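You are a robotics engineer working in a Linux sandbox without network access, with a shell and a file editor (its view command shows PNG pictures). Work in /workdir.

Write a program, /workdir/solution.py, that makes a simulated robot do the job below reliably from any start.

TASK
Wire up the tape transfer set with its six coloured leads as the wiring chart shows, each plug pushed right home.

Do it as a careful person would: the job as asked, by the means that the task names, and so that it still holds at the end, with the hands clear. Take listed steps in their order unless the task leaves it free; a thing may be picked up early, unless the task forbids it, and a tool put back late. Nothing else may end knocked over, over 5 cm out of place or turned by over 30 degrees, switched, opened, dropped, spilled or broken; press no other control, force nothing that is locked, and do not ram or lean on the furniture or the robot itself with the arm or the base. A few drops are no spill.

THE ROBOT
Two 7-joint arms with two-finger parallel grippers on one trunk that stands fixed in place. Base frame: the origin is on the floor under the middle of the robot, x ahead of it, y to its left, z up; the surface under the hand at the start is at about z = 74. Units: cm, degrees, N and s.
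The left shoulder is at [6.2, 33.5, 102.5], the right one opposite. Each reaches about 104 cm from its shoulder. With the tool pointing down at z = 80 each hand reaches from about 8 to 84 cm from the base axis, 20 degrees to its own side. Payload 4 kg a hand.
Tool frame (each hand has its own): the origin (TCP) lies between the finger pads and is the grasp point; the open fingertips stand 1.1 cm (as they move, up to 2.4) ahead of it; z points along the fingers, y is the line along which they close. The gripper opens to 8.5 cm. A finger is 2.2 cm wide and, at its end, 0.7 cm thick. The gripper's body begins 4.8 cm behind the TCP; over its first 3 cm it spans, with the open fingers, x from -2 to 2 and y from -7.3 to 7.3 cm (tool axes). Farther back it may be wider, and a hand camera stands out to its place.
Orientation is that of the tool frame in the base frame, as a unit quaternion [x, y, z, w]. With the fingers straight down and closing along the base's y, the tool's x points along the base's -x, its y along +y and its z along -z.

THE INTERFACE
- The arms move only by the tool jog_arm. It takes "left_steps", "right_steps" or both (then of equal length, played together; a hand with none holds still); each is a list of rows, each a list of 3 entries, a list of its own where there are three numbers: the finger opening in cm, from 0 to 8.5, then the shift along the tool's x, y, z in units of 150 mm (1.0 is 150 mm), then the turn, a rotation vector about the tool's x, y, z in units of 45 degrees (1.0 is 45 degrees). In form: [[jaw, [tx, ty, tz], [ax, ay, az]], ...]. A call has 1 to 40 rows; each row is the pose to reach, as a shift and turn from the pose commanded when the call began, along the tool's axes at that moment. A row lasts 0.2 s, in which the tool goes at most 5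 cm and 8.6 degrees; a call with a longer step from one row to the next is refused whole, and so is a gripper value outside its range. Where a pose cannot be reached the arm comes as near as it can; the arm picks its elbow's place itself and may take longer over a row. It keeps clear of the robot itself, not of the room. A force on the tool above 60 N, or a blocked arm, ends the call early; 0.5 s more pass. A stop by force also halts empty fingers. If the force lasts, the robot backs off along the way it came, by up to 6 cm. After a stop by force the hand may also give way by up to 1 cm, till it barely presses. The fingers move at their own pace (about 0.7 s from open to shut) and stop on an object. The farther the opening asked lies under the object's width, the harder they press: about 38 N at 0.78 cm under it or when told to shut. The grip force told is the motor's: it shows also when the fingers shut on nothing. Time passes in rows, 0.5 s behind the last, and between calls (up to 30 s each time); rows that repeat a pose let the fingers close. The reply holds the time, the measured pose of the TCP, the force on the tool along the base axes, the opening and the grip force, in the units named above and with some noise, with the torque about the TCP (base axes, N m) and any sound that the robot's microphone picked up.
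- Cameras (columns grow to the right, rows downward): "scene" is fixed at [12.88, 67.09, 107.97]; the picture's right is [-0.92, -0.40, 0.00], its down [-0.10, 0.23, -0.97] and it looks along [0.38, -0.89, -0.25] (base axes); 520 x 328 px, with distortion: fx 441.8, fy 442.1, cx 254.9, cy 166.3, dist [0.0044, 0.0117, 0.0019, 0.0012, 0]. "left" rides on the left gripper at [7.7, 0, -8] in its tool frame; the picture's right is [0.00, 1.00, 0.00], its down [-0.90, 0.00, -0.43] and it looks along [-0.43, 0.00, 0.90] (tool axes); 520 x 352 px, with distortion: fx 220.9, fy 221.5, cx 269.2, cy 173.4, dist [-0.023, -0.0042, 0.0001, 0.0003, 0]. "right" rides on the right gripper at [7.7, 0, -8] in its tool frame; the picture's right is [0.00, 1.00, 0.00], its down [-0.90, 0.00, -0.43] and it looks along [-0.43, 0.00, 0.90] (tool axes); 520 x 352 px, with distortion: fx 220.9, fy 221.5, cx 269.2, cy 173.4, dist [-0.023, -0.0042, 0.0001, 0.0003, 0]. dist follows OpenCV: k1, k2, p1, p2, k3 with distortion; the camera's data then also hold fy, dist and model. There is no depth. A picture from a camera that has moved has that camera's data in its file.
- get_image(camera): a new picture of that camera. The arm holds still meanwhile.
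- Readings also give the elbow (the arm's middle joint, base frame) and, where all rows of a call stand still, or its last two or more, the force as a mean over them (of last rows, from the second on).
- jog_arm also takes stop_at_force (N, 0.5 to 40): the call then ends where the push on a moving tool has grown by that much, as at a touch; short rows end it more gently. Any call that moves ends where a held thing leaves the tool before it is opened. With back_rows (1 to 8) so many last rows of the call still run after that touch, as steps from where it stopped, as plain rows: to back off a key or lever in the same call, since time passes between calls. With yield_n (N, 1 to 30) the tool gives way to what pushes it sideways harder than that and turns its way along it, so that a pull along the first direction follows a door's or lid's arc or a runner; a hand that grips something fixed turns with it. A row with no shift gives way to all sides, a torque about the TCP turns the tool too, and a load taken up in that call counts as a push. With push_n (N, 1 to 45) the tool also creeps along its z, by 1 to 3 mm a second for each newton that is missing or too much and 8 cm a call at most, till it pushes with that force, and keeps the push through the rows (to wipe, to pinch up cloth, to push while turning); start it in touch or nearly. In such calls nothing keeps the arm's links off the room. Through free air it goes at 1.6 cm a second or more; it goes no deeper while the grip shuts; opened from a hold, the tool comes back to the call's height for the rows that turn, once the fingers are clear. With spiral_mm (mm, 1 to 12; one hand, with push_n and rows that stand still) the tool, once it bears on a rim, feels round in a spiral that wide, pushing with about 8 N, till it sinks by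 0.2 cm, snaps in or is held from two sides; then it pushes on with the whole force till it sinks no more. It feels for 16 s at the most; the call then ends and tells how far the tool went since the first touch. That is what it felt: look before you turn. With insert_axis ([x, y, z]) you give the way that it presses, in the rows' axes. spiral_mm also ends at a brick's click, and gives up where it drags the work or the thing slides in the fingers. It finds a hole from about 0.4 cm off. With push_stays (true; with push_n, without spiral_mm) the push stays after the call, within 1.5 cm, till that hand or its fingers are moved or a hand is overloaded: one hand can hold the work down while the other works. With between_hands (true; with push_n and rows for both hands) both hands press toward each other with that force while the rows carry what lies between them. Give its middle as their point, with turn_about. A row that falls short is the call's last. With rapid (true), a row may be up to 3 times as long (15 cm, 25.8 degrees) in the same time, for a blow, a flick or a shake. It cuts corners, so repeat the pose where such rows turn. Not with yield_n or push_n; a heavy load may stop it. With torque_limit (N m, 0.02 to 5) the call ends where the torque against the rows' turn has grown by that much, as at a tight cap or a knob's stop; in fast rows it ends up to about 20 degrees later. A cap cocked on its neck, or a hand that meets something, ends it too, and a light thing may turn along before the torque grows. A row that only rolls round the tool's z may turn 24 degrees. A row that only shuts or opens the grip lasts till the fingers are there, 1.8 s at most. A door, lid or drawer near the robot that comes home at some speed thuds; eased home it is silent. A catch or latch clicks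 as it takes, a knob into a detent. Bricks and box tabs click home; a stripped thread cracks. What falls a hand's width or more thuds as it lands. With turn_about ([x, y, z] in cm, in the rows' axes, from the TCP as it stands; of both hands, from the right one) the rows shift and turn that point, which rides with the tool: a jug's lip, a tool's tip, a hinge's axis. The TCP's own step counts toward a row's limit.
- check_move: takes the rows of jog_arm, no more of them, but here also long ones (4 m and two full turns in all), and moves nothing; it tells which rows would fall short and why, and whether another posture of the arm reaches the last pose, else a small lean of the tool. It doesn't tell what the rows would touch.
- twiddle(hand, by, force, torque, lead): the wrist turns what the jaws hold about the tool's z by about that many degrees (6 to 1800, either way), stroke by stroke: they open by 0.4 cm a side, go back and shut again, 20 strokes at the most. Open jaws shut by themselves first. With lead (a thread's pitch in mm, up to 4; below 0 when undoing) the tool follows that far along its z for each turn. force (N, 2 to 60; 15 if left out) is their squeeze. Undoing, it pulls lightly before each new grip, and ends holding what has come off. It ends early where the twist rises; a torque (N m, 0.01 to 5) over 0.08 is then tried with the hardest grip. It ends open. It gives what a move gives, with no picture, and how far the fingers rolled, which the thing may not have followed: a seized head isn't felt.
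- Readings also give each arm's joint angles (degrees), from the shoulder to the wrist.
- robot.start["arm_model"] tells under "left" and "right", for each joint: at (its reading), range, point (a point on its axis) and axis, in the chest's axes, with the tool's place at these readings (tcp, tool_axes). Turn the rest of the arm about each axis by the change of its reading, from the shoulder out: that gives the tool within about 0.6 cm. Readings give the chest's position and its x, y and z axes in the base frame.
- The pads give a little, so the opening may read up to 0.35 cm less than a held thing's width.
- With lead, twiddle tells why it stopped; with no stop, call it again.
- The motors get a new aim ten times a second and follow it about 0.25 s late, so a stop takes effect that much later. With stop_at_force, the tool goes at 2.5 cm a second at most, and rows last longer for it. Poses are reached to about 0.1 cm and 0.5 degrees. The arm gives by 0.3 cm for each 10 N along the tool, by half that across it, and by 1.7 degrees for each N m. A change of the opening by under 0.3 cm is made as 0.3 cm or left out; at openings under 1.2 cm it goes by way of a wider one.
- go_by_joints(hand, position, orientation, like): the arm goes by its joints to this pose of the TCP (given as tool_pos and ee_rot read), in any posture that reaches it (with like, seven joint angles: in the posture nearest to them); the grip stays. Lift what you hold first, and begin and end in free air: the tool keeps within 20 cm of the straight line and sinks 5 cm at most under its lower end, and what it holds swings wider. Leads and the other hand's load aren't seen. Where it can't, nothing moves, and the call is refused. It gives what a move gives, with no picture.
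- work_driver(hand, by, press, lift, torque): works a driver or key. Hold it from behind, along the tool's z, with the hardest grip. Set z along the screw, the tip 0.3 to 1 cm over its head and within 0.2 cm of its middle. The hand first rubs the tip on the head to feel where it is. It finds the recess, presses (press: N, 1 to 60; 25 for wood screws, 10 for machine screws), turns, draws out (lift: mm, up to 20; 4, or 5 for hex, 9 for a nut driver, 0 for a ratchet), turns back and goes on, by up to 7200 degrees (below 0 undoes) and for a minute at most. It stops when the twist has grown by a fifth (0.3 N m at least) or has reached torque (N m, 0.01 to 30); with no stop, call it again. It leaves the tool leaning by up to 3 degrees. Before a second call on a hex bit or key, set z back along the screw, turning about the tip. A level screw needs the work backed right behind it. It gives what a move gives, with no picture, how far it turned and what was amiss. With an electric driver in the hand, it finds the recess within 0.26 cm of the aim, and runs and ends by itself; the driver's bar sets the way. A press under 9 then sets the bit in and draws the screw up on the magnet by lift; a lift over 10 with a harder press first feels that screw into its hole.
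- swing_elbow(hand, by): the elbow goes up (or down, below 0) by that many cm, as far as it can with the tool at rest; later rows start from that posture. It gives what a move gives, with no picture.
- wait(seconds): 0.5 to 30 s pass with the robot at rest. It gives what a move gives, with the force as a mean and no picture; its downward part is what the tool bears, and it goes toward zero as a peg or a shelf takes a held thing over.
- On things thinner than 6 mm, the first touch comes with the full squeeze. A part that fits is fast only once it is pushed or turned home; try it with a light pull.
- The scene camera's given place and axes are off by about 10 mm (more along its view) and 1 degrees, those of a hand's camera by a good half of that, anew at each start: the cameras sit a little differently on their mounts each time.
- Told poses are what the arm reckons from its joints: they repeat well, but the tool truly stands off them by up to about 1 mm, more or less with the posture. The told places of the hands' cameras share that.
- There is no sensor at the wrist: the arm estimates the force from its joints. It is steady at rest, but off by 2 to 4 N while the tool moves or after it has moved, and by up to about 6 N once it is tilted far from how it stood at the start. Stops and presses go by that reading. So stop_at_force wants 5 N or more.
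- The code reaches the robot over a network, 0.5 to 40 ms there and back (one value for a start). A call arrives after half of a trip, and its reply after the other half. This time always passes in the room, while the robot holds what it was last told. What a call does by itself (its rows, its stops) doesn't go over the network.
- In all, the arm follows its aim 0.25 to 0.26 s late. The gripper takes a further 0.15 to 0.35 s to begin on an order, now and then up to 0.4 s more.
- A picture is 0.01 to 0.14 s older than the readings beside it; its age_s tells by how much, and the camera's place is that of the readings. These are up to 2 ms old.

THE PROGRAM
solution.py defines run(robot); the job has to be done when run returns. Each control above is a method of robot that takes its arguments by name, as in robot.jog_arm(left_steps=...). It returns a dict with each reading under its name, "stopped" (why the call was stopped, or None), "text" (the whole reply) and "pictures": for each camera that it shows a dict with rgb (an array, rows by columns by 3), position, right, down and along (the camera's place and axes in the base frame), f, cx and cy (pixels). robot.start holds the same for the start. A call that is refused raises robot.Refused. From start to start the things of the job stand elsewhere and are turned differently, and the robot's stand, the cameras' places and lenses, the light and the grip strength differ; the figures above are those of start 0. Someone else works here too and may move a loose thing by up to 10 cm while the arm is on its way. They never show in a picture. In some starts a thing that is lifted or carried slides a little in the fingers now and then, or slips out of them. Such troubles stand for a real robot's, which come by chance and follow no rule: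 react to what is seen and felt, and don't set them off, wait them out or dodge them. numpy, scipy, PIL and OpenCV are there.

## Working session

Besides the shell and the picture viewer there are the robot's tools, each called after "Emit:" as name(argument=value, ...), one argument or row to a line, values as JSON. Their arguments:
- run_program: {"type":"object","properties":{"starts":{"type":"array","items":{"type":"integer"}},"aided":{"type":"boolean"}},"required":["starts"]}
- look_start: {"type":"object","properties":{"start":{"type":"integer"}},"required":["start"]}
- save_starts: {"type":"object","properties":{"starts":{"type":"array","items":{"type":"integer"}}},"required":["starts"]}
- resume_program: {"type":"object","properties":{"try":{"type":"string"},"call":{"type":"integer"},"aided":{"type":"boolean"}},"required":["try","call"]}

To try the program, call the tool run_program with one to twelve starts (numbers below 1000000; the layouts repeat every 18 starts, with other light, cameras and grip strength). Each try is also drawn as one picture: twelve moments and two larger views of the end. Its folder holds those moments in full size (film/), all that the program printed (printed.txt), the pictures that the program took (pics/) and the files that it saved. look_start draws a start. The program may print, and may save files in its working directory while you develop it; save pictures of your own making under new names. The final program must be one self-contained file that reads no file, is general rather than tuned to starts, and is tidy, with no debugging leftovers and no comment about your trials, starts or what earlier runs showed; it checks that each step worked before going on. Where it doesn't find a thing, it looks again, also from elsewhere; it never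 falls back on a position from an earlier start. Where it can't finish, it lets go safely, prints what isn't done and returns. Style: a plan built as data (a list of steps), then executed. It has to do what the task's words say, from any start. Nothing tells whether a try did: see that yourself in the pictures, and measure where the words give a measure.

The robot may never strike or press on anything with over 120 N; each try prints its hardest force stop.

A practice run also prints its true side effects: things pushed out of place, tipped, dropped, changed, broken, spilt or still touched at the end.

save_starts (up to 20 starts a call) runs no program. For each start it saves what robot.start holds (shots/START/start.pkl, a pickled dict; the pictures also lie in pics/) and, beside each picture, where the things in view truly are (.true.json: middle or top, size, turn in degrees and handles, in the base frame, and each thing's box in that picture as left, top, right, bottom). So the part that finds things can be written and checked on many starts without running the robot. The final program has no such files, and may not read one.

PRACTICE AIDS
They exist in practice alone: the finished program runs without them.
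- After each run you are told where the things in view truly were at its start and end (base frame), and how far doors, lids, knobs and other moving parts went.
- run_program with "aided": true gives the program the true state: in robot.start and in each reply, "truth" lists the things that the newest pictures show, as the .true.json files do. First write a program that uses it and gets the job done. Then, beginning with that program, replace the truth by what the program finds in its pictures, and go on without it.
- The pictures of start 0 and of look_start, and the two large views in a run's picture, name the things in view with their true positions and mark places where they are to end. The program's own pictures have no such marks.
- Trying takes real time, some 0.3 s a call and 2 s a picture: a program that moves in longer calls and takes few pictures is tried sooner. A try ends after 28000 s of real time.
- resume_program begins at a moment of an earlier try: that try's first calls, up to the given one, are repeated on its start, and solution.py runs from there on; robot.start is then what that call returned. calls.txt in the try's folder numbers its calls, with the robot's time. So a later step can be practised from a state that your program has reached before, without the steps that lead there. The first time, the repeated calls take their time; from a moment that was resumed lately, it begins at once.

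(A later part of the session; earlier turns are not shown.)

Emit:
run_program(
  starts=[306,307,313,314,319,320,316,317,322,309,308,318],
  aided=true,
)

```text
start 306: the program ran to its end; ended at 950 s after 634 calls; force stops 0; side effects: none; picture: runs/022_start306/film.png
truly, at the start (base frame, cm): yellow lead middle [42.8, -9.7, 74.4]; yellow plug middle [39.1, 14.1, 74.6], turned 8.0 degrees; yellow plug middle [46.4, -33.6, 74.6], turned -171.0 degrees; white lead middle [21.2, -18.5, 74.3]; white plug middle [20.3, 5.7, 74.6], turned 2.0 degrees; white plug middle [21.9, -42.6, 74.6], turned -178.0 degrees; red lead middle [30.6, -13.1, 74.3]; red plug middle [26.9, 10.8, 74.6], turned 9.0 degrees; red plug middle [34.0, -37.0, 74.6], turned -171.0 degrees; grey lead middle [42.6, -19.6, 74.3]; grey plug middle [44.4, 4.5, 74.5], turned -4.0 degrees; grey plug middle [40.9, -43.6, 74.5], turned 176.0 degrees; green lead middle [31.0, -32.4, 74.2]; green plug middle [27.2, -8.4, 74.5], turned 15.0 degrees; green plug middle [33.4, -56.7, 74.5], turned -175.0 degrees; blue lead middle [36.8, -20.3, 74.2]
truly, at the end (base frame, cm): yellow lead middle [37.9, 0.0, 76.0]; yellow plug middle [50.1, 8.1, 78.0], turned -91.0 degrees; yellow plug middle [50.0, -4.5, 78.0], turned -89.0 degrees; white lead middle [37.7, -0.6, 76.1]; white plug middle [50.1, 4.7, 78.0], turned -90.0 degrees; white plug middle [50.1, -7.9, 78.0], turned -90.0 degrees; red lead middle [37.6, -5.9, 75.9]; red plug middle [50.1, 1.3, 78.0], turned -90.0 degrees; red plug middle [50.1, -11.3, 78.0], turned -90.0 degrees; grey lead middle [38.7, -25.6, 75.7]; grey plug middle [50.1, -15.5, 78.0], turned -90.0 degrees; grey plug middle [50.1, -32.5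, 78.0], turned -90.0 degrees; green lead middle [38.2, -27.9, 75.9]; green plug middle [50.4, -19.5, 78.0], turned -90.0 degrees; green plug middle [50.4, -37.5, 78.0], turned -90.0 degrees; blue lead middle [38.9, -35.3, 75.8]

start 307: the program ran to its end; ended at 1237 s after 821 calls; force stops 0; side effects: none; picture: runs/022_start307/film.png
truly, at the start (base frame, cm): yellow lead middle [38.2, 6.3, 74.3]; yellow plug middle [36.1, 30.3, 74.6], turned 5.0 degrees; yellow plug middle [40.2, -17.8, 74.6], turned -175.0 degrees; white lead middle [26.6, -3.8, 74.4]; white plug middle [24.5, 20.0, 74.6], turned 2.0 degrees; white plug middle [35.5, -25.3, 74.6], turned -139.0 degrees; red lead middle [36.5, -4.6, 74.3]; red plug middle [34.4, 19.5, 74.6], turned 4.0 degrees; red plug middle [38.1, -28.6, 74.6], turned -176.0 degrees; grey lead middle [46.2, -17.4, 74.3]; grey plug middle [46.6, 6.7, 74.5], turned -1.0 degrees; grey plug middle [45.8, -41.5, 74.5], turned 179.0 degrees; green lead middle [26.4, -18.3, 74.2]; green plug middle [27.0, 6.1, 74.5], turned -1.0 degrees; green plug middle [25.8, -42.6, 74.5], turned 179.0 degrees; blue lead middle [34.8, -13.6, 74.3]
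truly, at the end (base frame, cm): yellow lead middle [38.2, 10.3, 75.7]; yellow plug middle [50.1, 18.1, 78.0], turned -90.0 degrees; yellow plug middle [50.1, 5.5, 78.0], turned -89.0 degrees; white lead middle [37.6, 8.7, 75.9]; white plug middle [50.1, 14.7, 78.0], turned -90.0 degrees; white plug middle [50.1, 2.1, 78.0], turned -90.0 degrees; red lead middle [38.7, 2.0, 75.6]; red plug middle [50.1, 11.3, 78.0], turned -90.0 degrees; red plug middle [50.1, -1.3, 78.0], turned -90.0 degrees; grey lead middle [38.2, -14.9, 76.1]; grey plug middle [50.1, -5.5, 78.0], turned -90.0 degrees; grey plug middle [50.1, -22.5, 78.0], turned -90.0 degrees; green lead middle [38.2, -16.8, 75.7]; green plug middle [50.3, -9.5, 78.0], turned -90.0 degrees; green plug middle [50.3, -27.5, 78.0], turned -91.0 degrees; blue lead middle [39.8, -23.2, 76.2]

start 313: the program ran to its end; ended at 1021 s after 696 calls; force stops 0; side effects: none; picture: runs/022_start313/film.png
truly, at the start (base frame, cm): yellow lead middle [45.8, -1.6, 74.3]; yellow plug middle [53.0, 21.3, 74.6], turned -27.0 degrees; yellow plug middle [41.7, -25.3, 74.6], turned 170.0 degrees; white lead middle [34.7, 9.1, 74.3]; white plug middle [38.0, 33.0, 74.6], turned -8.0 degrees; white plug middle [31.2, -14.8, 74.6], turned 172.0 degrees; red lead middle [49.5, 5.0, 74.3]; red plug middle [46.9, 28.9, 74.6], turned 6.0 degrees; red plug middle [49.9, -19.1, 74.6], turned -177.0 degrees; grey lead middle [54.4, -11.2, 74.3]; grey plug middle [54.4, 12.9, 74.5], turned 0.0 degrees; grey plug middle [54.4, -35.3, 74.5], turned 180.0 degrees; green lead middle [39.0, -4.3, 74.2]; green plug middle [44.3, 19.5, 74.5], turned -13.0 degrees; green plug middle [33.8, -28.1, 74.5],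 turned 167.0 degrees; blue lead middle [47.2, -9.3, 74.4]
truly, at the end (base frame, cm): yellow lead middle [48.6, 14.0, 75.7]; yellow plug middle [60.0, 23.1, 78.0], turned -90.0 degrees; yellow plug middle [60.1, 10.5, 78.0], turned -90.0 degrees; white lead middle [47.6, 13.9, 75.8]; white plug middle [60.0, 19.7, 78.0], turned -91.0 degrees; white plug middle [60.1, 7.1, 78.0], turned -90.0 degrees; red lead middle [48.2, 7.8, 75.8]; red plug middle [60.1, 16.3, 78.0], turned -90.0 degrees; red plug middle [60.0, 3.7, 78.0], turned -89.0 degrees; grey lead middle [48.8, -11.7, 75.9]; grey plug middle [60.1, -0.5, 78.0], turned -90.0 degrees; grey plug middle [60.1, -17.5, 78.0], turned -90.0 degrees; green lead middle [48.3, -12.3, 75.8]; green plug middle [60.3, -4.5, 78.0], turned -90.0 degrees; green plug middle [60.3, -22.5, 78.0], turned -90.0 degrees; blue lead middle [49.1, -19.9, 76.0]

start 314: the program ran to its end; ended at 996 s after 668 calls; force stops 0; side effects: none; picture: runs/022_start314/film.png
truly, at the start (base frame, cm): yellow lead middle [46.0, -4.0, 74.3]; yellow plug middle [48.1, 20.0, 74.6], turned -9.0 degrees; yellow plug middle [45.0, -28.1, 74.6], turned 176.0 degrees; white lead middle [32.2, -11.7, 74.4]; white plug middle [26.7, 11.8, 74.6], turned 9.0 degrees; white plug middle [38.8, -34.8, 74.6], turned -165.0 degrees; red lead middle [44.1, -11.4, 74.3]; red plug middle [43.8, 12.8, 74.6], turned 1.0 degrees; red plug middle [44.3, -35.5, 74.6], turned -179.0 degrees; grey lead middle [48.1, -10.3, 74.3]; grey plug middle [49.8, 13.8, 74.5], turned -9.0 degrees; grey plug middle [47.5, -34.4, 74.5], turned 179.0 degrees; green lead middle [34.0, -22.5, 74.2]; green plug middle [33.8, 1.8, 74.5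], turned 1.0 degrees; green plug middle [34.7, -46.8, 74.5], turned -178.0 degrees; blue lead middle [41.1, -21.3, 74.2]
truly, at the end (base frame, cm): yellow lead middle [43.5, 4.1, 76.2]; yellow plug middle [55.1, 13.1, 78.0], turned -90.0 degrees; yellow plug middle [55.1, 0.5, 78.0], turned -90.0 degrees; white lead middle [42.6, 4.0, 76.0]; white plug middle [55.1, 9.7, 78.0], turned -91.0 degrees; white plug middle [55.0, -2.9, 78.0], turned -89.0 degrees; red lead middle [42.6, 0.2, 75.8]; red plug middle [55.0, 6.3, 78.0], turned -90.0 degrees; red plug middle [55.1, -6.3, 77.9], turned -90.0 degrees; grey lead middle [43.4, -20.1, 75.7]; grey plug middle [55.1, -10.5, 78.0], turned -90.0 degrees; grey plug middle [55.1, -27.5, 78.0], turned -90.0 degrees; green lead middle [43.1, -22.9, 75.9]; green plug middle [55.3, -14.5, 78.0], turned -90.0 degrees; green plug middle [55.3, -32.5, 78.0], turned -90.0 degrees; blue lead middle [43.8, -30.3, 75.9]

start 319: the program ran to its end; ended at 2313 s after 1435 calls; force stops 2, the hardest at 60 N; side effects: none; picture: runs/022_start319/film.png
truly, at the start (base frame, cm): yellow lead middle [47.4, -0.7, 74.3]; yellow plug middle [47.2, 23.4, 74.6], turned 1.0 degrees; yellow plug middle [50.8, -24.3, 74.6], turned -158.0 degrees; white lead middle [33.1, -3.7, 74.3]; white plug middle [30.8, 20.3, 74.6], turned 5.0 degrees; white plug middle [35.2, -27.8, 74.6], turned -175.0 degrees; red lead middle [38.4, -3.1, 74.3]; red plug middle [38.3, 21.0, 74.6], turned 0.0 degrees; red plug middle [38.4, -27.3, 74.6], turned -180.0 degrees; grey lead middle [48.6, -9.2, 74.3]; grey plug middle [49.8, 14.5, 74.5], turned -7.0 degrees; grey plug middle [46.7, -32.9, 74.5], turned 170.0 degrees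; green lead middle [32.9, -18.0, 74.2]; green plug middle [31.5, 6.3, 74.5], turned 3.0 degrees; green plug middle [34.3, -42.3, 74.5], turned -177.0 degrees; blue lead middle [50.7, -19.0, 74.4]
truly, at the end (base frame, cm): yellow lead middle [44.3, 7.5, 75.8]; yellow plug middle [55.1, 18.1, 78.0], turned -90.0 degrees; yellow plug middle [55.1, 5.5, 78.0], turned -89.0 degrees; white lead middle [42.6, 8.5, 76.1]; white plug middle [55.1, 14.7, 78.0], turned -90.0 degrees; white plug middle [55.1, 2.1, 78.0], turned -90.0 degrees; red lead middle [42.7, 5.3, 75.8]; red plug middle [55.1, 11.3, 78.0], turned -90.0 degrees; red plug middle [55.1, -1.3, 78.0], turned -90.0 degrees; grey lead middle [40.2, -33.6, 75.3]; grey plug middle [33.5, -28.1, 74.6], turned 1.0 degrees; grey plug middle [55.1, -22.5, 78.0], turned -89.0 degrees; green lead middle [43.2, -17.4, 75.8]; green plug middle [55.3, -9.5, 78.0], turned -90.0 degrees; green plug middle [55.3, -27.5, 78.0], turned -90.0 degrees; blue lead middle [38.0, -23.5, 75.9]
CRASH ^^^^^^^^^^^^^^^^^^^^^^^^^^^^
  File "solution.py", line 1405, in g
    t = max(x.reply['time_s'] for x in job.arms.values()); assert t < CAP, 'cap'; log('\nSTEP', s.action.__name__, *a, 'n=%d' % n, 't', t)
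                                                                  ^^^^^^^
AssertionError: cap

start 320: the program ran to its end; ended at 915 s after 612 calls; force stops 0; side effects: none; picture: runs/022_start320/film.png
truly, at the start (base frame, cm): yellow lead middle [57.1, 10.4, 74.3]; yellow plug middle [58.1, 34.5, 74.6], turned -3.0 degrees; yellow plug middle [55.9, -13.7, 74.6], turned 177.0 degrees; white lead middle [41.9, 10.5, 74.3]; white plug middle [43.5, 34.6, 74.6], turned -4.0 degrees; white plug middle [40.0, -13.6, 74.6], turned 176.0 degrees; red lead middle [49.0, 13.2, 74.3]; red plug middle [50.4, 37.2, 74.6], turned 1.0 degrees; red plug middle [47.7, -10.9, 74.6], turned 177.0 degrees; grey lead middle [61.7, 2.0, 74.3]; grey plug middle [60.1, 26.1, 74.5], turned 4.0 degrees; grey plug middle [63.3, -22.0, 74.5], turned -176.0 degrees; green lead middle [53.0, 2.9, 74.3]; green plug middle [48.9, 26.6, 74.5], turned 4.0 degrees; green plug middle [53.9, -21.0, 74.5], turned 172.0 degrees; blue lead middle [52.9, -3.9, 74.3]
truly, at the end (base frame, cm): yellow lead middle [53.2, 19.6, 75.8]; yellow plug middle [65.1, 28.1, 78.0], turned -90.0 degrees; yellow plug middle [65.0, 15.5, 78.0], turned -89.0 degrees; white lead middle [52.6, 18.9, 76.1]; white plug middle [65.0, 24.7, 78.0], turned -91.0 degrees; white plug middle [65.1, 12.1, 78.0], turned -90.0 degrees; red lead middle [52.6, 15.0, 75.7]; red plug middle [65.0, 21.3, 78.0], turned -90.0 degrees; red plug middle [65.1, 8.7, 78.0], turned -90.0 degrees; grey lead middle [53.6, -5.6, 75.8]; grey plug middle [65.1, 4.5, 78.0], turned -90.0 degrees; grey plug middle [65.1, -12.5, 78.0], turned -90.0 degrees; green lead middle [53.1, -8.6, 75.8]; green plug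 middle [65.2, 0.5, 78.0], turned -90.0 degrees; green plug middle [65.3, -17.5, 78.0], turned -90.0 degrees; blue lead middle [53.9, -15.3, 76.0]

start 316: the program ran to its end; ended at 1104 s after 703 calls; force stops 0; side effects: none; picture: runs/022_start316/film.png
truly, at the start (base frame, cm): yellow lead middle [57.9, 2.1, 74.3]; yellow plug middle [52.4, 25.6, 74.6], turned 13.0 degrees; yellow plug middle [63.3, -21.5, 74.6], turned -167.0 degrees; white lead middle [37.4, 0.7, 74.3]; white plug middle [35.9, 24.8, 74.6], turned 3.0 degrees; white plug middle [38.7, -23.4, 74.6], turned -177.0 degrees; red lead middle [42.9, 2.7, 74.3]; red plug middle [41.9, 26.8, 74.6], turned 2.0 degrees; red plug middle [43.8, -21.4, 74.6], turned -178.0 degrees; grey lead middle [63.4, -8.4, 74.3]; grey plug middle [64.7, 15.7, 74.5], turned -3.0 degrees; grey plug middle [62.0, -32.4, 74.5], turned 177.0 degrees; green lead middle [53.9, -18.3, 74.3]; green plug middle [48.6, 4.9, 74.5], turned 1.0 degrees; green plug middle [57.3, -41.9, 74.5], turned 173.0 degrees; blue lead middle [51.4, -14.1, 74.2]
truly, at the end (base frame, cm): yellow lead middle [52.8, 10.8, 76.0]; yellow plug middle [65.1, 18.1, 78.0], turned -90.0 degrees; yellow plug middle [65.1, 5.5, 78.0], turned -90.0 degrees; white lead middle [52.7, 9.2, 76.0]; white plug middle [65.1, 14.7, 78.0], turned -90.0 degrees; white plug middle [65.1, 2.1, 78.0], turned -90.0 degrees; red lead middle [52.7, 4.8, 75.8]; red plug middle [65.1, 11.3, 78.0], turned -90.0 degrees; red plug middle [65.1, -1.3, 78.0], turned -90.0 degrees; grey lead middle [53.8, -15.8, 75.7]; grey plug middle [65.1, -5.5, 78.0], turned -90.0 degrees; grey plug middle [65.1, -22.5, 78.0], turned -88.0 degrees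; green lead middle [53.1, -18.2, 75.9]; green plug middle [65.2, -9.5, 78.0], turned -90.0 degrees; green plug middle [65.4, -27.5, 78.0], turned -90.0 degrees; blue lead middle [53.8, -25.4, 75.9]

start 317: the program ran to its end; ended at 2263 s after 1421 calls; force stops 0; side effects: none; picture: runs/022_start317/film.png
truly, at the start (base frame, cm): yellow lead middle [47.7, -15.9, 74.3]; yellow plug middle [46.3, 8.2, 74.6], turned 3.0 degrees; yellow plug middle [48.9, -40.0, 74.6], turned -177.0 degrees; white lead middle [33.2, -7.5, 74.3]; white plug middle [35.2, 16.6, 74.6], turned -5.0 degrees; white plug middle [31.1, -31.5, 74.6], turned 175.0 degrees; red lead middle [42.7, -19.9, 74.3]; red plug middle [41.9, 4.2, 74.6], turned 2.0 degrees; red plug middle [43.5, -44.1, 74.6], turned -178.0 degrees; grey lead middle [56.5, -18.1, 74.3]; grey plug middle [57.8, 5.9, 74.5], turned -1.0 degrees; grey plug middle [54.8, -42.1, 74.5], turned 175.0 degrees; green lead middle [35.0, -28.9, 74.2]; green plug middle [36.9, -4.6, 74.5], turned -4.0 degrees; green plug middle [33.1, -53.1, 74.5], turned 175.0 degrees; blue lead middle [58.9, -28.5, 74.2]
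truly, at the end (base frame, cm): yellow lead middle [48.1, -0.2, 75.9]; yellow plug middle [60.1, 8.1, 78.0], turned -91.0 degrees; yellow plug middle [60.1, -4.5, 78.0], turned -89.0 degrees; white lead middle [47.6, -1.0, 76.2]; white plug middle [60.1, 4.7, 78.0], turned -91.0 degrees; white plug middle [60.2, -7.9, 78.0], turned -90.0 degrees; red lead middle [47.6, -5.8, 75.9]; red plug middle [60.1, 1.3, 78.0], turned -90.0 degrees; red plug middle [60.0, -11.3, 78.0], turned -89.0 degrees; grey lead middle [48.2, -24.7, 75.8]; grey plug middle [60.1, -15.5, 78.0], turned -90.0 degrees; grey plug middle [60.1, -32.5, 78.0], turned -90.0 degrees; green lead middle [52.2, -28.1, 77.4]; green plug middle [60.3, -19.5, 78.0], turned -90.0 degrees; green plug middle [60.4, -37.5, 78.0], turned -90.0 degrees; blue lead middle [49.0, -35.0, 75.7]

start 322: the program ran to its end; ended at 1046 s after 688 calls; force stops 0; side effects: none; picture: runs/022_start322/film.png
truly, at the start (base frame, cm): yellow lead middle [43.8, 11.9, 74.3]; yellow plug middle [41.4, 35.9, 74.6], turned 2.0 degrees; yellow plug middle [44.9, -12.1, 74.6], turned 180.0 degrees; white lead middle [40.7, 3.0, 74.3]; white plug middle [43.1, 27.0, 74.7], turned -3.0 degrees; white plug middle [37.0, -20.8, 74.6], turned 173.0 degrees; red lead middle [41.4, 14.3, 74.3]; red plug middle [46.2, 37.8, 74.6], turned -5.0 degrees; red plug middle [36.4, -9.2, 74.6], turned 168.0 degrees; grey lead middle [49.0, 5.0, 74.3]; grey plug middle [46.9, 29.0, 74.6], turned 11.0 degrees; grey plug middle [49.0, -19.0, 74.5], turned 179.0 degrees; green lead middle [32.6, -10.0, 74.2]; green plug middle [31.6, 14.3, 74.5], turned 2.0 degrees; green plug middle [33.6, -34.3, 74.5],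 turned -178.0 degrees; blue lead middle [47.1, 12.9, 74.3]
truly, at the end (base frame, cm): yellow lead middle [43.0, 19.6, 76.1]; yellow plug middle [55.1, 28.1, 78.0], turned -90.0 degrees; yellow plug middle [55.1, 15.5, 78.0], turned -90.0 degrees; white lead middle [42.9, 17.6, 76.3]; white plug middle [55.1, 24.7, 78.0], turned -91.0 degrees; white plug middle [55.0, 12.1, 78.0], turned -90.0 degrees; red lead middle [42.9, 15.6, 76.1]; red plug middle [55.1, 21.3, 78.0], turned -91.0 degrees; red plug middle [55.1, 8.7, 78.0], turned -90.0 degrees; grey lead middle [43.7, -5.6, 76.0]; grey plug middle [55.1, 4.5, 78.0], turned -90.0 degrees; grey plug middle [55.1, -12.5, 78.0], turned -90.0 degrees; green lead middle [43.2, -7.1, 75.8]; green plug middle [55.3, 0.5, 78.0], turned -90.0 degrees; green plug middle [55.3, -17.5, 78.0], turned -90.0 degrees; blue lead middle [44.6, -13.6, 75.7]

start 309: the program ran to its end; ended at 1067 s after 699 calls; force stops 0; side effects: none; picture: runs/022_start309/film.png
truly, at the start (base frame, cm): yellow lead middle [58.8, 4.1, 74.3]; yellow plug middle [62.8, 27.8, 74.6], turned -13.0 degrees; yellow plug middle [57.4, -19.9, 74.6], turned -177.0 degrees; white lead middle [38.6, 3.6, 74.3]; white plug middle [40.8, 27.6, 74.6], turned -6.0 degrees; white plug middle [36.2, -20.4, 74.6], turned 174.0 degrees; red lead middle [48.3, 3.0, 74.4]; red plug middle [48.6, 27.1, 74.6], turned -2.0 degrees; red plug middle [45.7, -20.9, 74.6], turned 175.0 degrees; grey lead middle [62.3, -3.2, 74.3]; grey plug middle [64.8, 20.7, 74.5], turned -9.0 degrees; grey plug middle [61.3, -27.3, 74.5], turned 179.0 degrees; green lead middle [48.8, -15.0, 74.2]; green plug middle [42.9, 8.4, 74.5], turned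 5.0 degrees; green plug middle [56.0, -38.2, 74.5], turned -165.0 degrees; blue lead middle [52.0, -3.3, 74.2]
truly, at the end (base frame, cm): yellow lead middle [53.0, 15.2, 75.9]; yellow plug middle [65.1, 23.1, 78.0], turned -90.0 degrees; yellow plug middle [65.1, 10.5, 78.0], turned -89.0 degrees; white lead middle [52.6, 14.5, 76.0]; white plug middle [65.0, 19.7, 78.0], turned -91.0 degrees; white plug middle [65.0, 7.1, 78.0], turned -90.0 degrees; red lead middle [52.6, 9.2, 75.9]; red plug middle [65.0, 16.3, 78.0], turned -90.0 degrees; red plug middle [65.0, 3.7, 78.0], turned -90.0 degrees; grey lead middle [53.8, -11.1, 75.7]; grey plug middle [65.1, -0.5, 77.9], turned -91.0 degrees; grey plug middle [65.1, -17.5, 78.0], turned -89.0 degrees; green lead middle [53.1, -13.2, 75.8]; green plug middle [65.2, -4.5, 78.0], turned -90.0 degrees; green plug middle [65.3, -22.5, 77.9], turned -90.0 degrees; blue lead middle [54.0, -20.2, 75.8]

start 308: the program ran to its end; ended at 1291 s after 851 calls; force stops 0; side effects: none; picture: runs/022_start308/film.png
truly, at the start (base frame, cm): yellow lead middle [52.7, -2.6, 74.3]; yellow plug middle [54.6, 21.5, 74.6], turned -3.0 degrees; yellow plug middle [48.9, -26.4, 74.6], turned 166.0 degrees; white lead middle [32.5, -4.8, 74.3]; white plug middle [34.2, 19.3, 74.6], turned -4.0 degrees; white plug middle [30.5, -28.9, 74.6], turned 176.0 degrees; red lead middle [47.9, 0.1, 74.3]; red plug middle [48.6, 24.2, 74.6], turned -2.0 degrees; red plug middle [47.0, -24.0, 74.6], turned 178.0 degrees; grey lead middle [54.0, -13.8, 74.3]; grey plug middle [55.4, 10.3, 74.7], turned -1.0 degrees; grey plug middle [52.4, -37.9, 74.5], turned 177.0 degrees; green lead middle [39.9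, -0.1, 74.2]; green plug middle [40.4, 24.2, 74.5], turned -1.0 degrees; green plug middle [39.4, -24.4, 74.5], turned 179.0 degrees; blue lead middle [43.3, -10.6, 74.2]
truly, at the end (base frame, cm): yellow lead middle [43.2, 9.7, 76.2]; yellow plug middle [55.1, 18.1, 78.0], turned -90.0 degrees; yellow plug middle [55.1, 5.5, 78.0], turned -90.0 degrees; white lead middle [43.0, 6.3, 75.7]; white plug middle [55.1, 14.7, 78.0], turned -90.0 degrees; white plug middle [55.0, 2.1, 78.0], turned -89.0 degrees; red lead middle [42.6, 5.2, 76.0]; red plug middle [55.1, 11.3, 78.0], turned -90.0 degrees; red plug middle [55.1, -1.3, 78.0], turned -90.0 degrees; grey lead middle [43.8, -15.5, 75.7]; grey plug middle [55.1, -5.5, 78.0], turned -90.0 degrees; grey plug middle [55.1, -22.5, 78.0], turned -90.0 degrees; green lead middle [43.2, -17.9, 75.9]; green plug middle [55.3, -9.5, 78.0], turned -90.0 degrees; green plug middle [55.3, -27.5, 78.0], turned -90.0 degrees; blue lead middle [43.9, -25.5, 75.9]

start 318: the program ran to its end; ended at 1332 s after 862 calls; force stops 0; side effects: none; picture: runs/022_start318/film.png
truly, at the start (base frame, cm): yellow lead middle [47.8, 11.4, 74.3]; yellow plug middle [46.7, 35.5, 74.6], turned 2.0 degrees; yellow plug middle [48.6, -12.7, 74.6], turned -178.0 degrees; white lead middle [31.8, 7.0, 74.5]; white plug middle [35.9, 30.3, 74.6], turned -6.0 degrees; white plug middle [19.3, -11.9, 74.7], turned 119.0 degrees; red lead middle [28.3, 13.6, 74.3]; red plug middle [31.6, 37.6, 74.6], turned -8.0 degrees; red plug middle [24.8, -10.3, 74.6], turned 172.0 degrees; grey lead middle [44.0, 3.8, 74.4]; grey plug middle [49.0, 27.4, 74.6], turned -15.0 degrees; grey plug middle [39.1, -19.7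, 74.6], turned 167.0 degrees; green lead middle [29.5, -8.9, 74.2]; green plug middle [29.4, 15.3, 74.5], turned -3.0 degrees; green plug middle [32.2, -33.1, 74.5], turned -175.0 degrees; blue lead middle [39.6, -9.6, 74.2]
truly, at the end (base frame, cm): yellow lead middle [37.7, 21.5, 76.0]; yellow plug middle [50.1, 28.1, 78.0], turned -91.0 degrees; yellow plug middle [50.1, 15.5, 78.0], turned -91.0 degrees; white lead middle [42.5, 18.1, 76.7]; white plug middle [50.1, 24.7, 78.0], turned -91.0 degrees; white plug middle [50.1, 12.1, 78.0], turned -91.0 degrees; red lead middle [37.5, 15.2, 75.8]; red plug middle [50.1, 21.3, 78.0], turned -90.0 degrees; red plug middle [50.0, 8.7, 77.9], turned -90.0 degrees; grey lead middle [38.6, -6.2, 75.9]; grey plug middle [50.1, 4.5, 78.0], turned -90.0 degrees; grey plug middle [50.1, -12.5, 78.0], turned -90.0 degrees; green lead middle [38.7, -9.2, 75.6]; green plug middle [50.3, 0.5, 78.0], turned -90.0 degrees; green plug middle [50.3, -17.5, 78.0], turned -90.0 degrees; blue lead middle [38.9, -14.9, 75.9]
```

```bash
cd /workdir; python shifts.py 022 2>&1 | sed 's/,-\?[0-9]*)/)/g' | cut -c1-420 | grep -v "^3[01][0-9] \(pull_aside\|draw_out\) \w* 0:[^ ]* 1:[^ ]*Rake 2:[^ ]*\( 3:[^ ]*)\)\?$"; grep -n "FAIL" runs/022_start319/out.txt | sed 's/  */ /g' | cut -c1-260 | head -12
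```

```text
307 grey left 0:(-13,-30)c 1:(-13,-30)cB+ 2:(-20,-26)cB+ 3:(-26,-21)mC+ 4:(-26,-11)nP+
307 green right 0:(-20,-35)m 1:(-14,-16)mC+ 2:(-18,-39)nP+PUSH- 3:(-2,-46)nC+ 4:(-2,-46)nRake 5:(-5,-47)nP+
308 pull_aside grey 0:(-4,-56)n 1:(-4,-56)nRake 2:(-4,-56)nTugT 3:NoneTugT 4:(-4,-56)nRake 5:(-11,-56)cB+ 6:(-8,-74)
308 red left 0:(-13,6)c 1:(-13,6)cB- 2:(-13,6)cC+ 3:(-17,-1)nP+
308 blue left 0:(-15,-30)m 1:(-15,-30)mC+ 2:(-16,-35)nP- 3:(-16,-35)nF+
313 yellow right 0:(-21,-40)c 1:(-21,-40)cB+ 2:(-16,-38)cB+ 3:(-19,-37)nP+
313 grey left 0:(-8,-28)m 1:(-8,-28)mC+ 2:(-18,-28)cB+ 3:(-22,-25)nP+
314 grey left 0:(-9,-28)c 1:(-9,-28)cAim- 2:(-9,-28)cC+ 3:(-12,-27)cB+ 4:(-14,-24)nP+
316 blue left 0:(-14,-28)m 1:(-14,-28)mTugT 2:(-15,-35)cB+ 3:(-20,-31)nP+
317 pull_aside grey 0:(-7,-50)c 1:NoneTugT 2:(-7,-44)cB+ 3:(-14,-66)nB+ 4:(-17,-76)
317 white right 0:None 1:(-30,-34)nAim- 2:(-30,-34)nF- 3:NoneTugT 4:(-30,-34)nB+ 5:(-28,-35)nC+ 6:NoneTugT 7:NoneTugT 8:(-22,-36)nAim- 9:(-22,-36)nAim- 10:(-22,-36)nAim- 11:(-22,-36)nC+ 12:(-22,-27)nAim- 13:(-22,-27)nAim- 14:(-22,-27)nAim- 15:(-22,-27)nC+
317 blue left 0:(-12,-29)m 1:(-12,-29)mC+ 2:(-12,-31)mC+ 3:(-11,-32)cB- 4:(-8,-30)mP+
317 confirm white right 0:(-19,-27)nAim- 1:(-19,-27)nAim- 2:(-19,-27)nAim- 3:(-19,-27)nC+ 4:(-21,-24)nAim- 5:(-21,-24)nAim- 6:(-21,-24)nAim- 7:(-21,-24)nC+ 8:(-25,-25)nP+
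318 yellow right 0:(-3,-36)n 1:(-3,-36)nC- 2:(-3,-36)nRake 3:(-3,-36)nTugT 4:(-12,-31)cP+LOST- 5:(-4,-17)mRake 6:(-3,-17)mTugT 7:(-11,-17)cB+ 8:(-12,-17)cRake 9:(-15,-16)cP+
318 blue left 0:(-15,-26)m 1:(-15,-26)mTugF 2:(-15,-26)mRake 3:(-15,-25)mC+ 4:(-13,-26)nP+
318 grey left 0:(-18,-25)m 1:(-17,-24)mC- 2:(-17,-24)mTugT 3:(-20,-29)nP+
319 yellow right 0:(-11,-42)c 1:(-11,-42)cB+ 2:(-15,-39)cB+ 3:(-18,-37)nP+
319 blue left 0:(-16,-17)c 1:(-16,-17)cAim- 2:(-16,-17)cC+ 3:(-17,-25)mC+ 4:(-21,-42)mP- 5:(-22,-42)mC+ 6:(-7,-79)nP+
319 grey left 0:(-12,-18)m 1:(-18,-26)mTugT 2:(-17,-31)mTugT 3:(-17,-37)mTugT 4:(-20,-42)mAim- 5:(-20,-42)mC+ 6:(-20,-41)mTugT 7:(-22,-46)mTugT 8:(-23,-50)mTugT 9:(-22,-53)mTugT 10:(-18,-56)mC+ 11:(-17,-53)nRake 12:(-19,-54)cTugT 13:(-20,-58)mTugT 14:(-20,-57)mC+ 15:(-21,-57)cC+
319 grey right 0:None 1:NoneTugT 2:NoneTugT 3:NoneTugT 4:NoneTugT 5:(-21,-84)nP+
319 blue right 0:(-23,-55)m 1:(-23,-52)cB- 2:(-21,-51)nB- 3:(-21,-51)nRake 4:(-25,-50)cB- 5:(-25,-49)mTugT
320 pull_aside grey 0:(-3,-51)c 1:(-3,-51)nRake 2:(-13,-51)cB+ 3:(-7,-72)
322 blue left 0:(-8,-29)m 1:(-9,-29)mRake 2:(-12,-29)mC+ 3:(-10,-35)mC+ 4:(-13,-37)nP+
322 grey left 0:(-11,-28)m 1:(-14,-35)mTugT 2:(-17,-40)cB+ 3:(-22,-37)nP+
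1341: l park FAIL [-20.94 -63.57 100. 280.09 31.62 1.42] e [ -0.07 0.07 -13.89 -0.48 -7. -1.03] F [ 0.9 -0.9 0.4] w 0.0 q [ 62 74 -38 22 34 64 -174] t 1315.9
1420: l park FAIL [-23.56 -64.82 100. 289.99 31.75 -0.18] e [ 0.03 -0.01 -14.29 0.23 -7.14 0.44] F [ 2. -0. -0.6] w 0.0 q [ 78 73 38 22 -39 65 -174] t 1432.0
1484: l park FAIL [-24. -67.55 100. -60.29 36.47 -2.68] e [-0.14 -0.02 -4.76 -0.24 -2.2 0.66] F [1.6 0.6 0.9] w 0.0 q [ 68 68 -36 24 45 60 155] t 1526.4
2097: r pinch FAIL [ -22.91 -52.65 77.32 -228.17 0.26 -0.01] e [0. 0. 0. 0. 0. 0.] F [0.2 0.2 0.1] w 0.22 q [ 0 30 5 138 -12 13 -32] stops so far: 1, the hardest at 60 N stopped in row 4 (right hand): the force on the tool passed its limit at 60 N (the reading
2162: r rake FAIL [-17.5 -54.67 76.55 -90. 0. 12. ] e [-0.02 0.05 1.04 0.04 -0.24 -0.07] F [2. 0.3 2.6] w 0.0 q [-11 30 -4 139 -6 -2 104] stops so far: 1, the hardest at 60 N stopped in row 6 (right hand): the force on the tool changed by as much as was asked;
2163: r rake FAIL [-21. -54.67 77.39 -90.07 -0.37 9.02] e [0.37 0.04 0.17 0.12 0.22 0.87] F [-0.3 2.3 3.5] w 0.0 q [-12 29 -4 143 -5 -2 104] stops so far: 2, the hardest at 60 N stopped in row 9 (right hand): the force on the tool passed its limit at 60 N (the
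```

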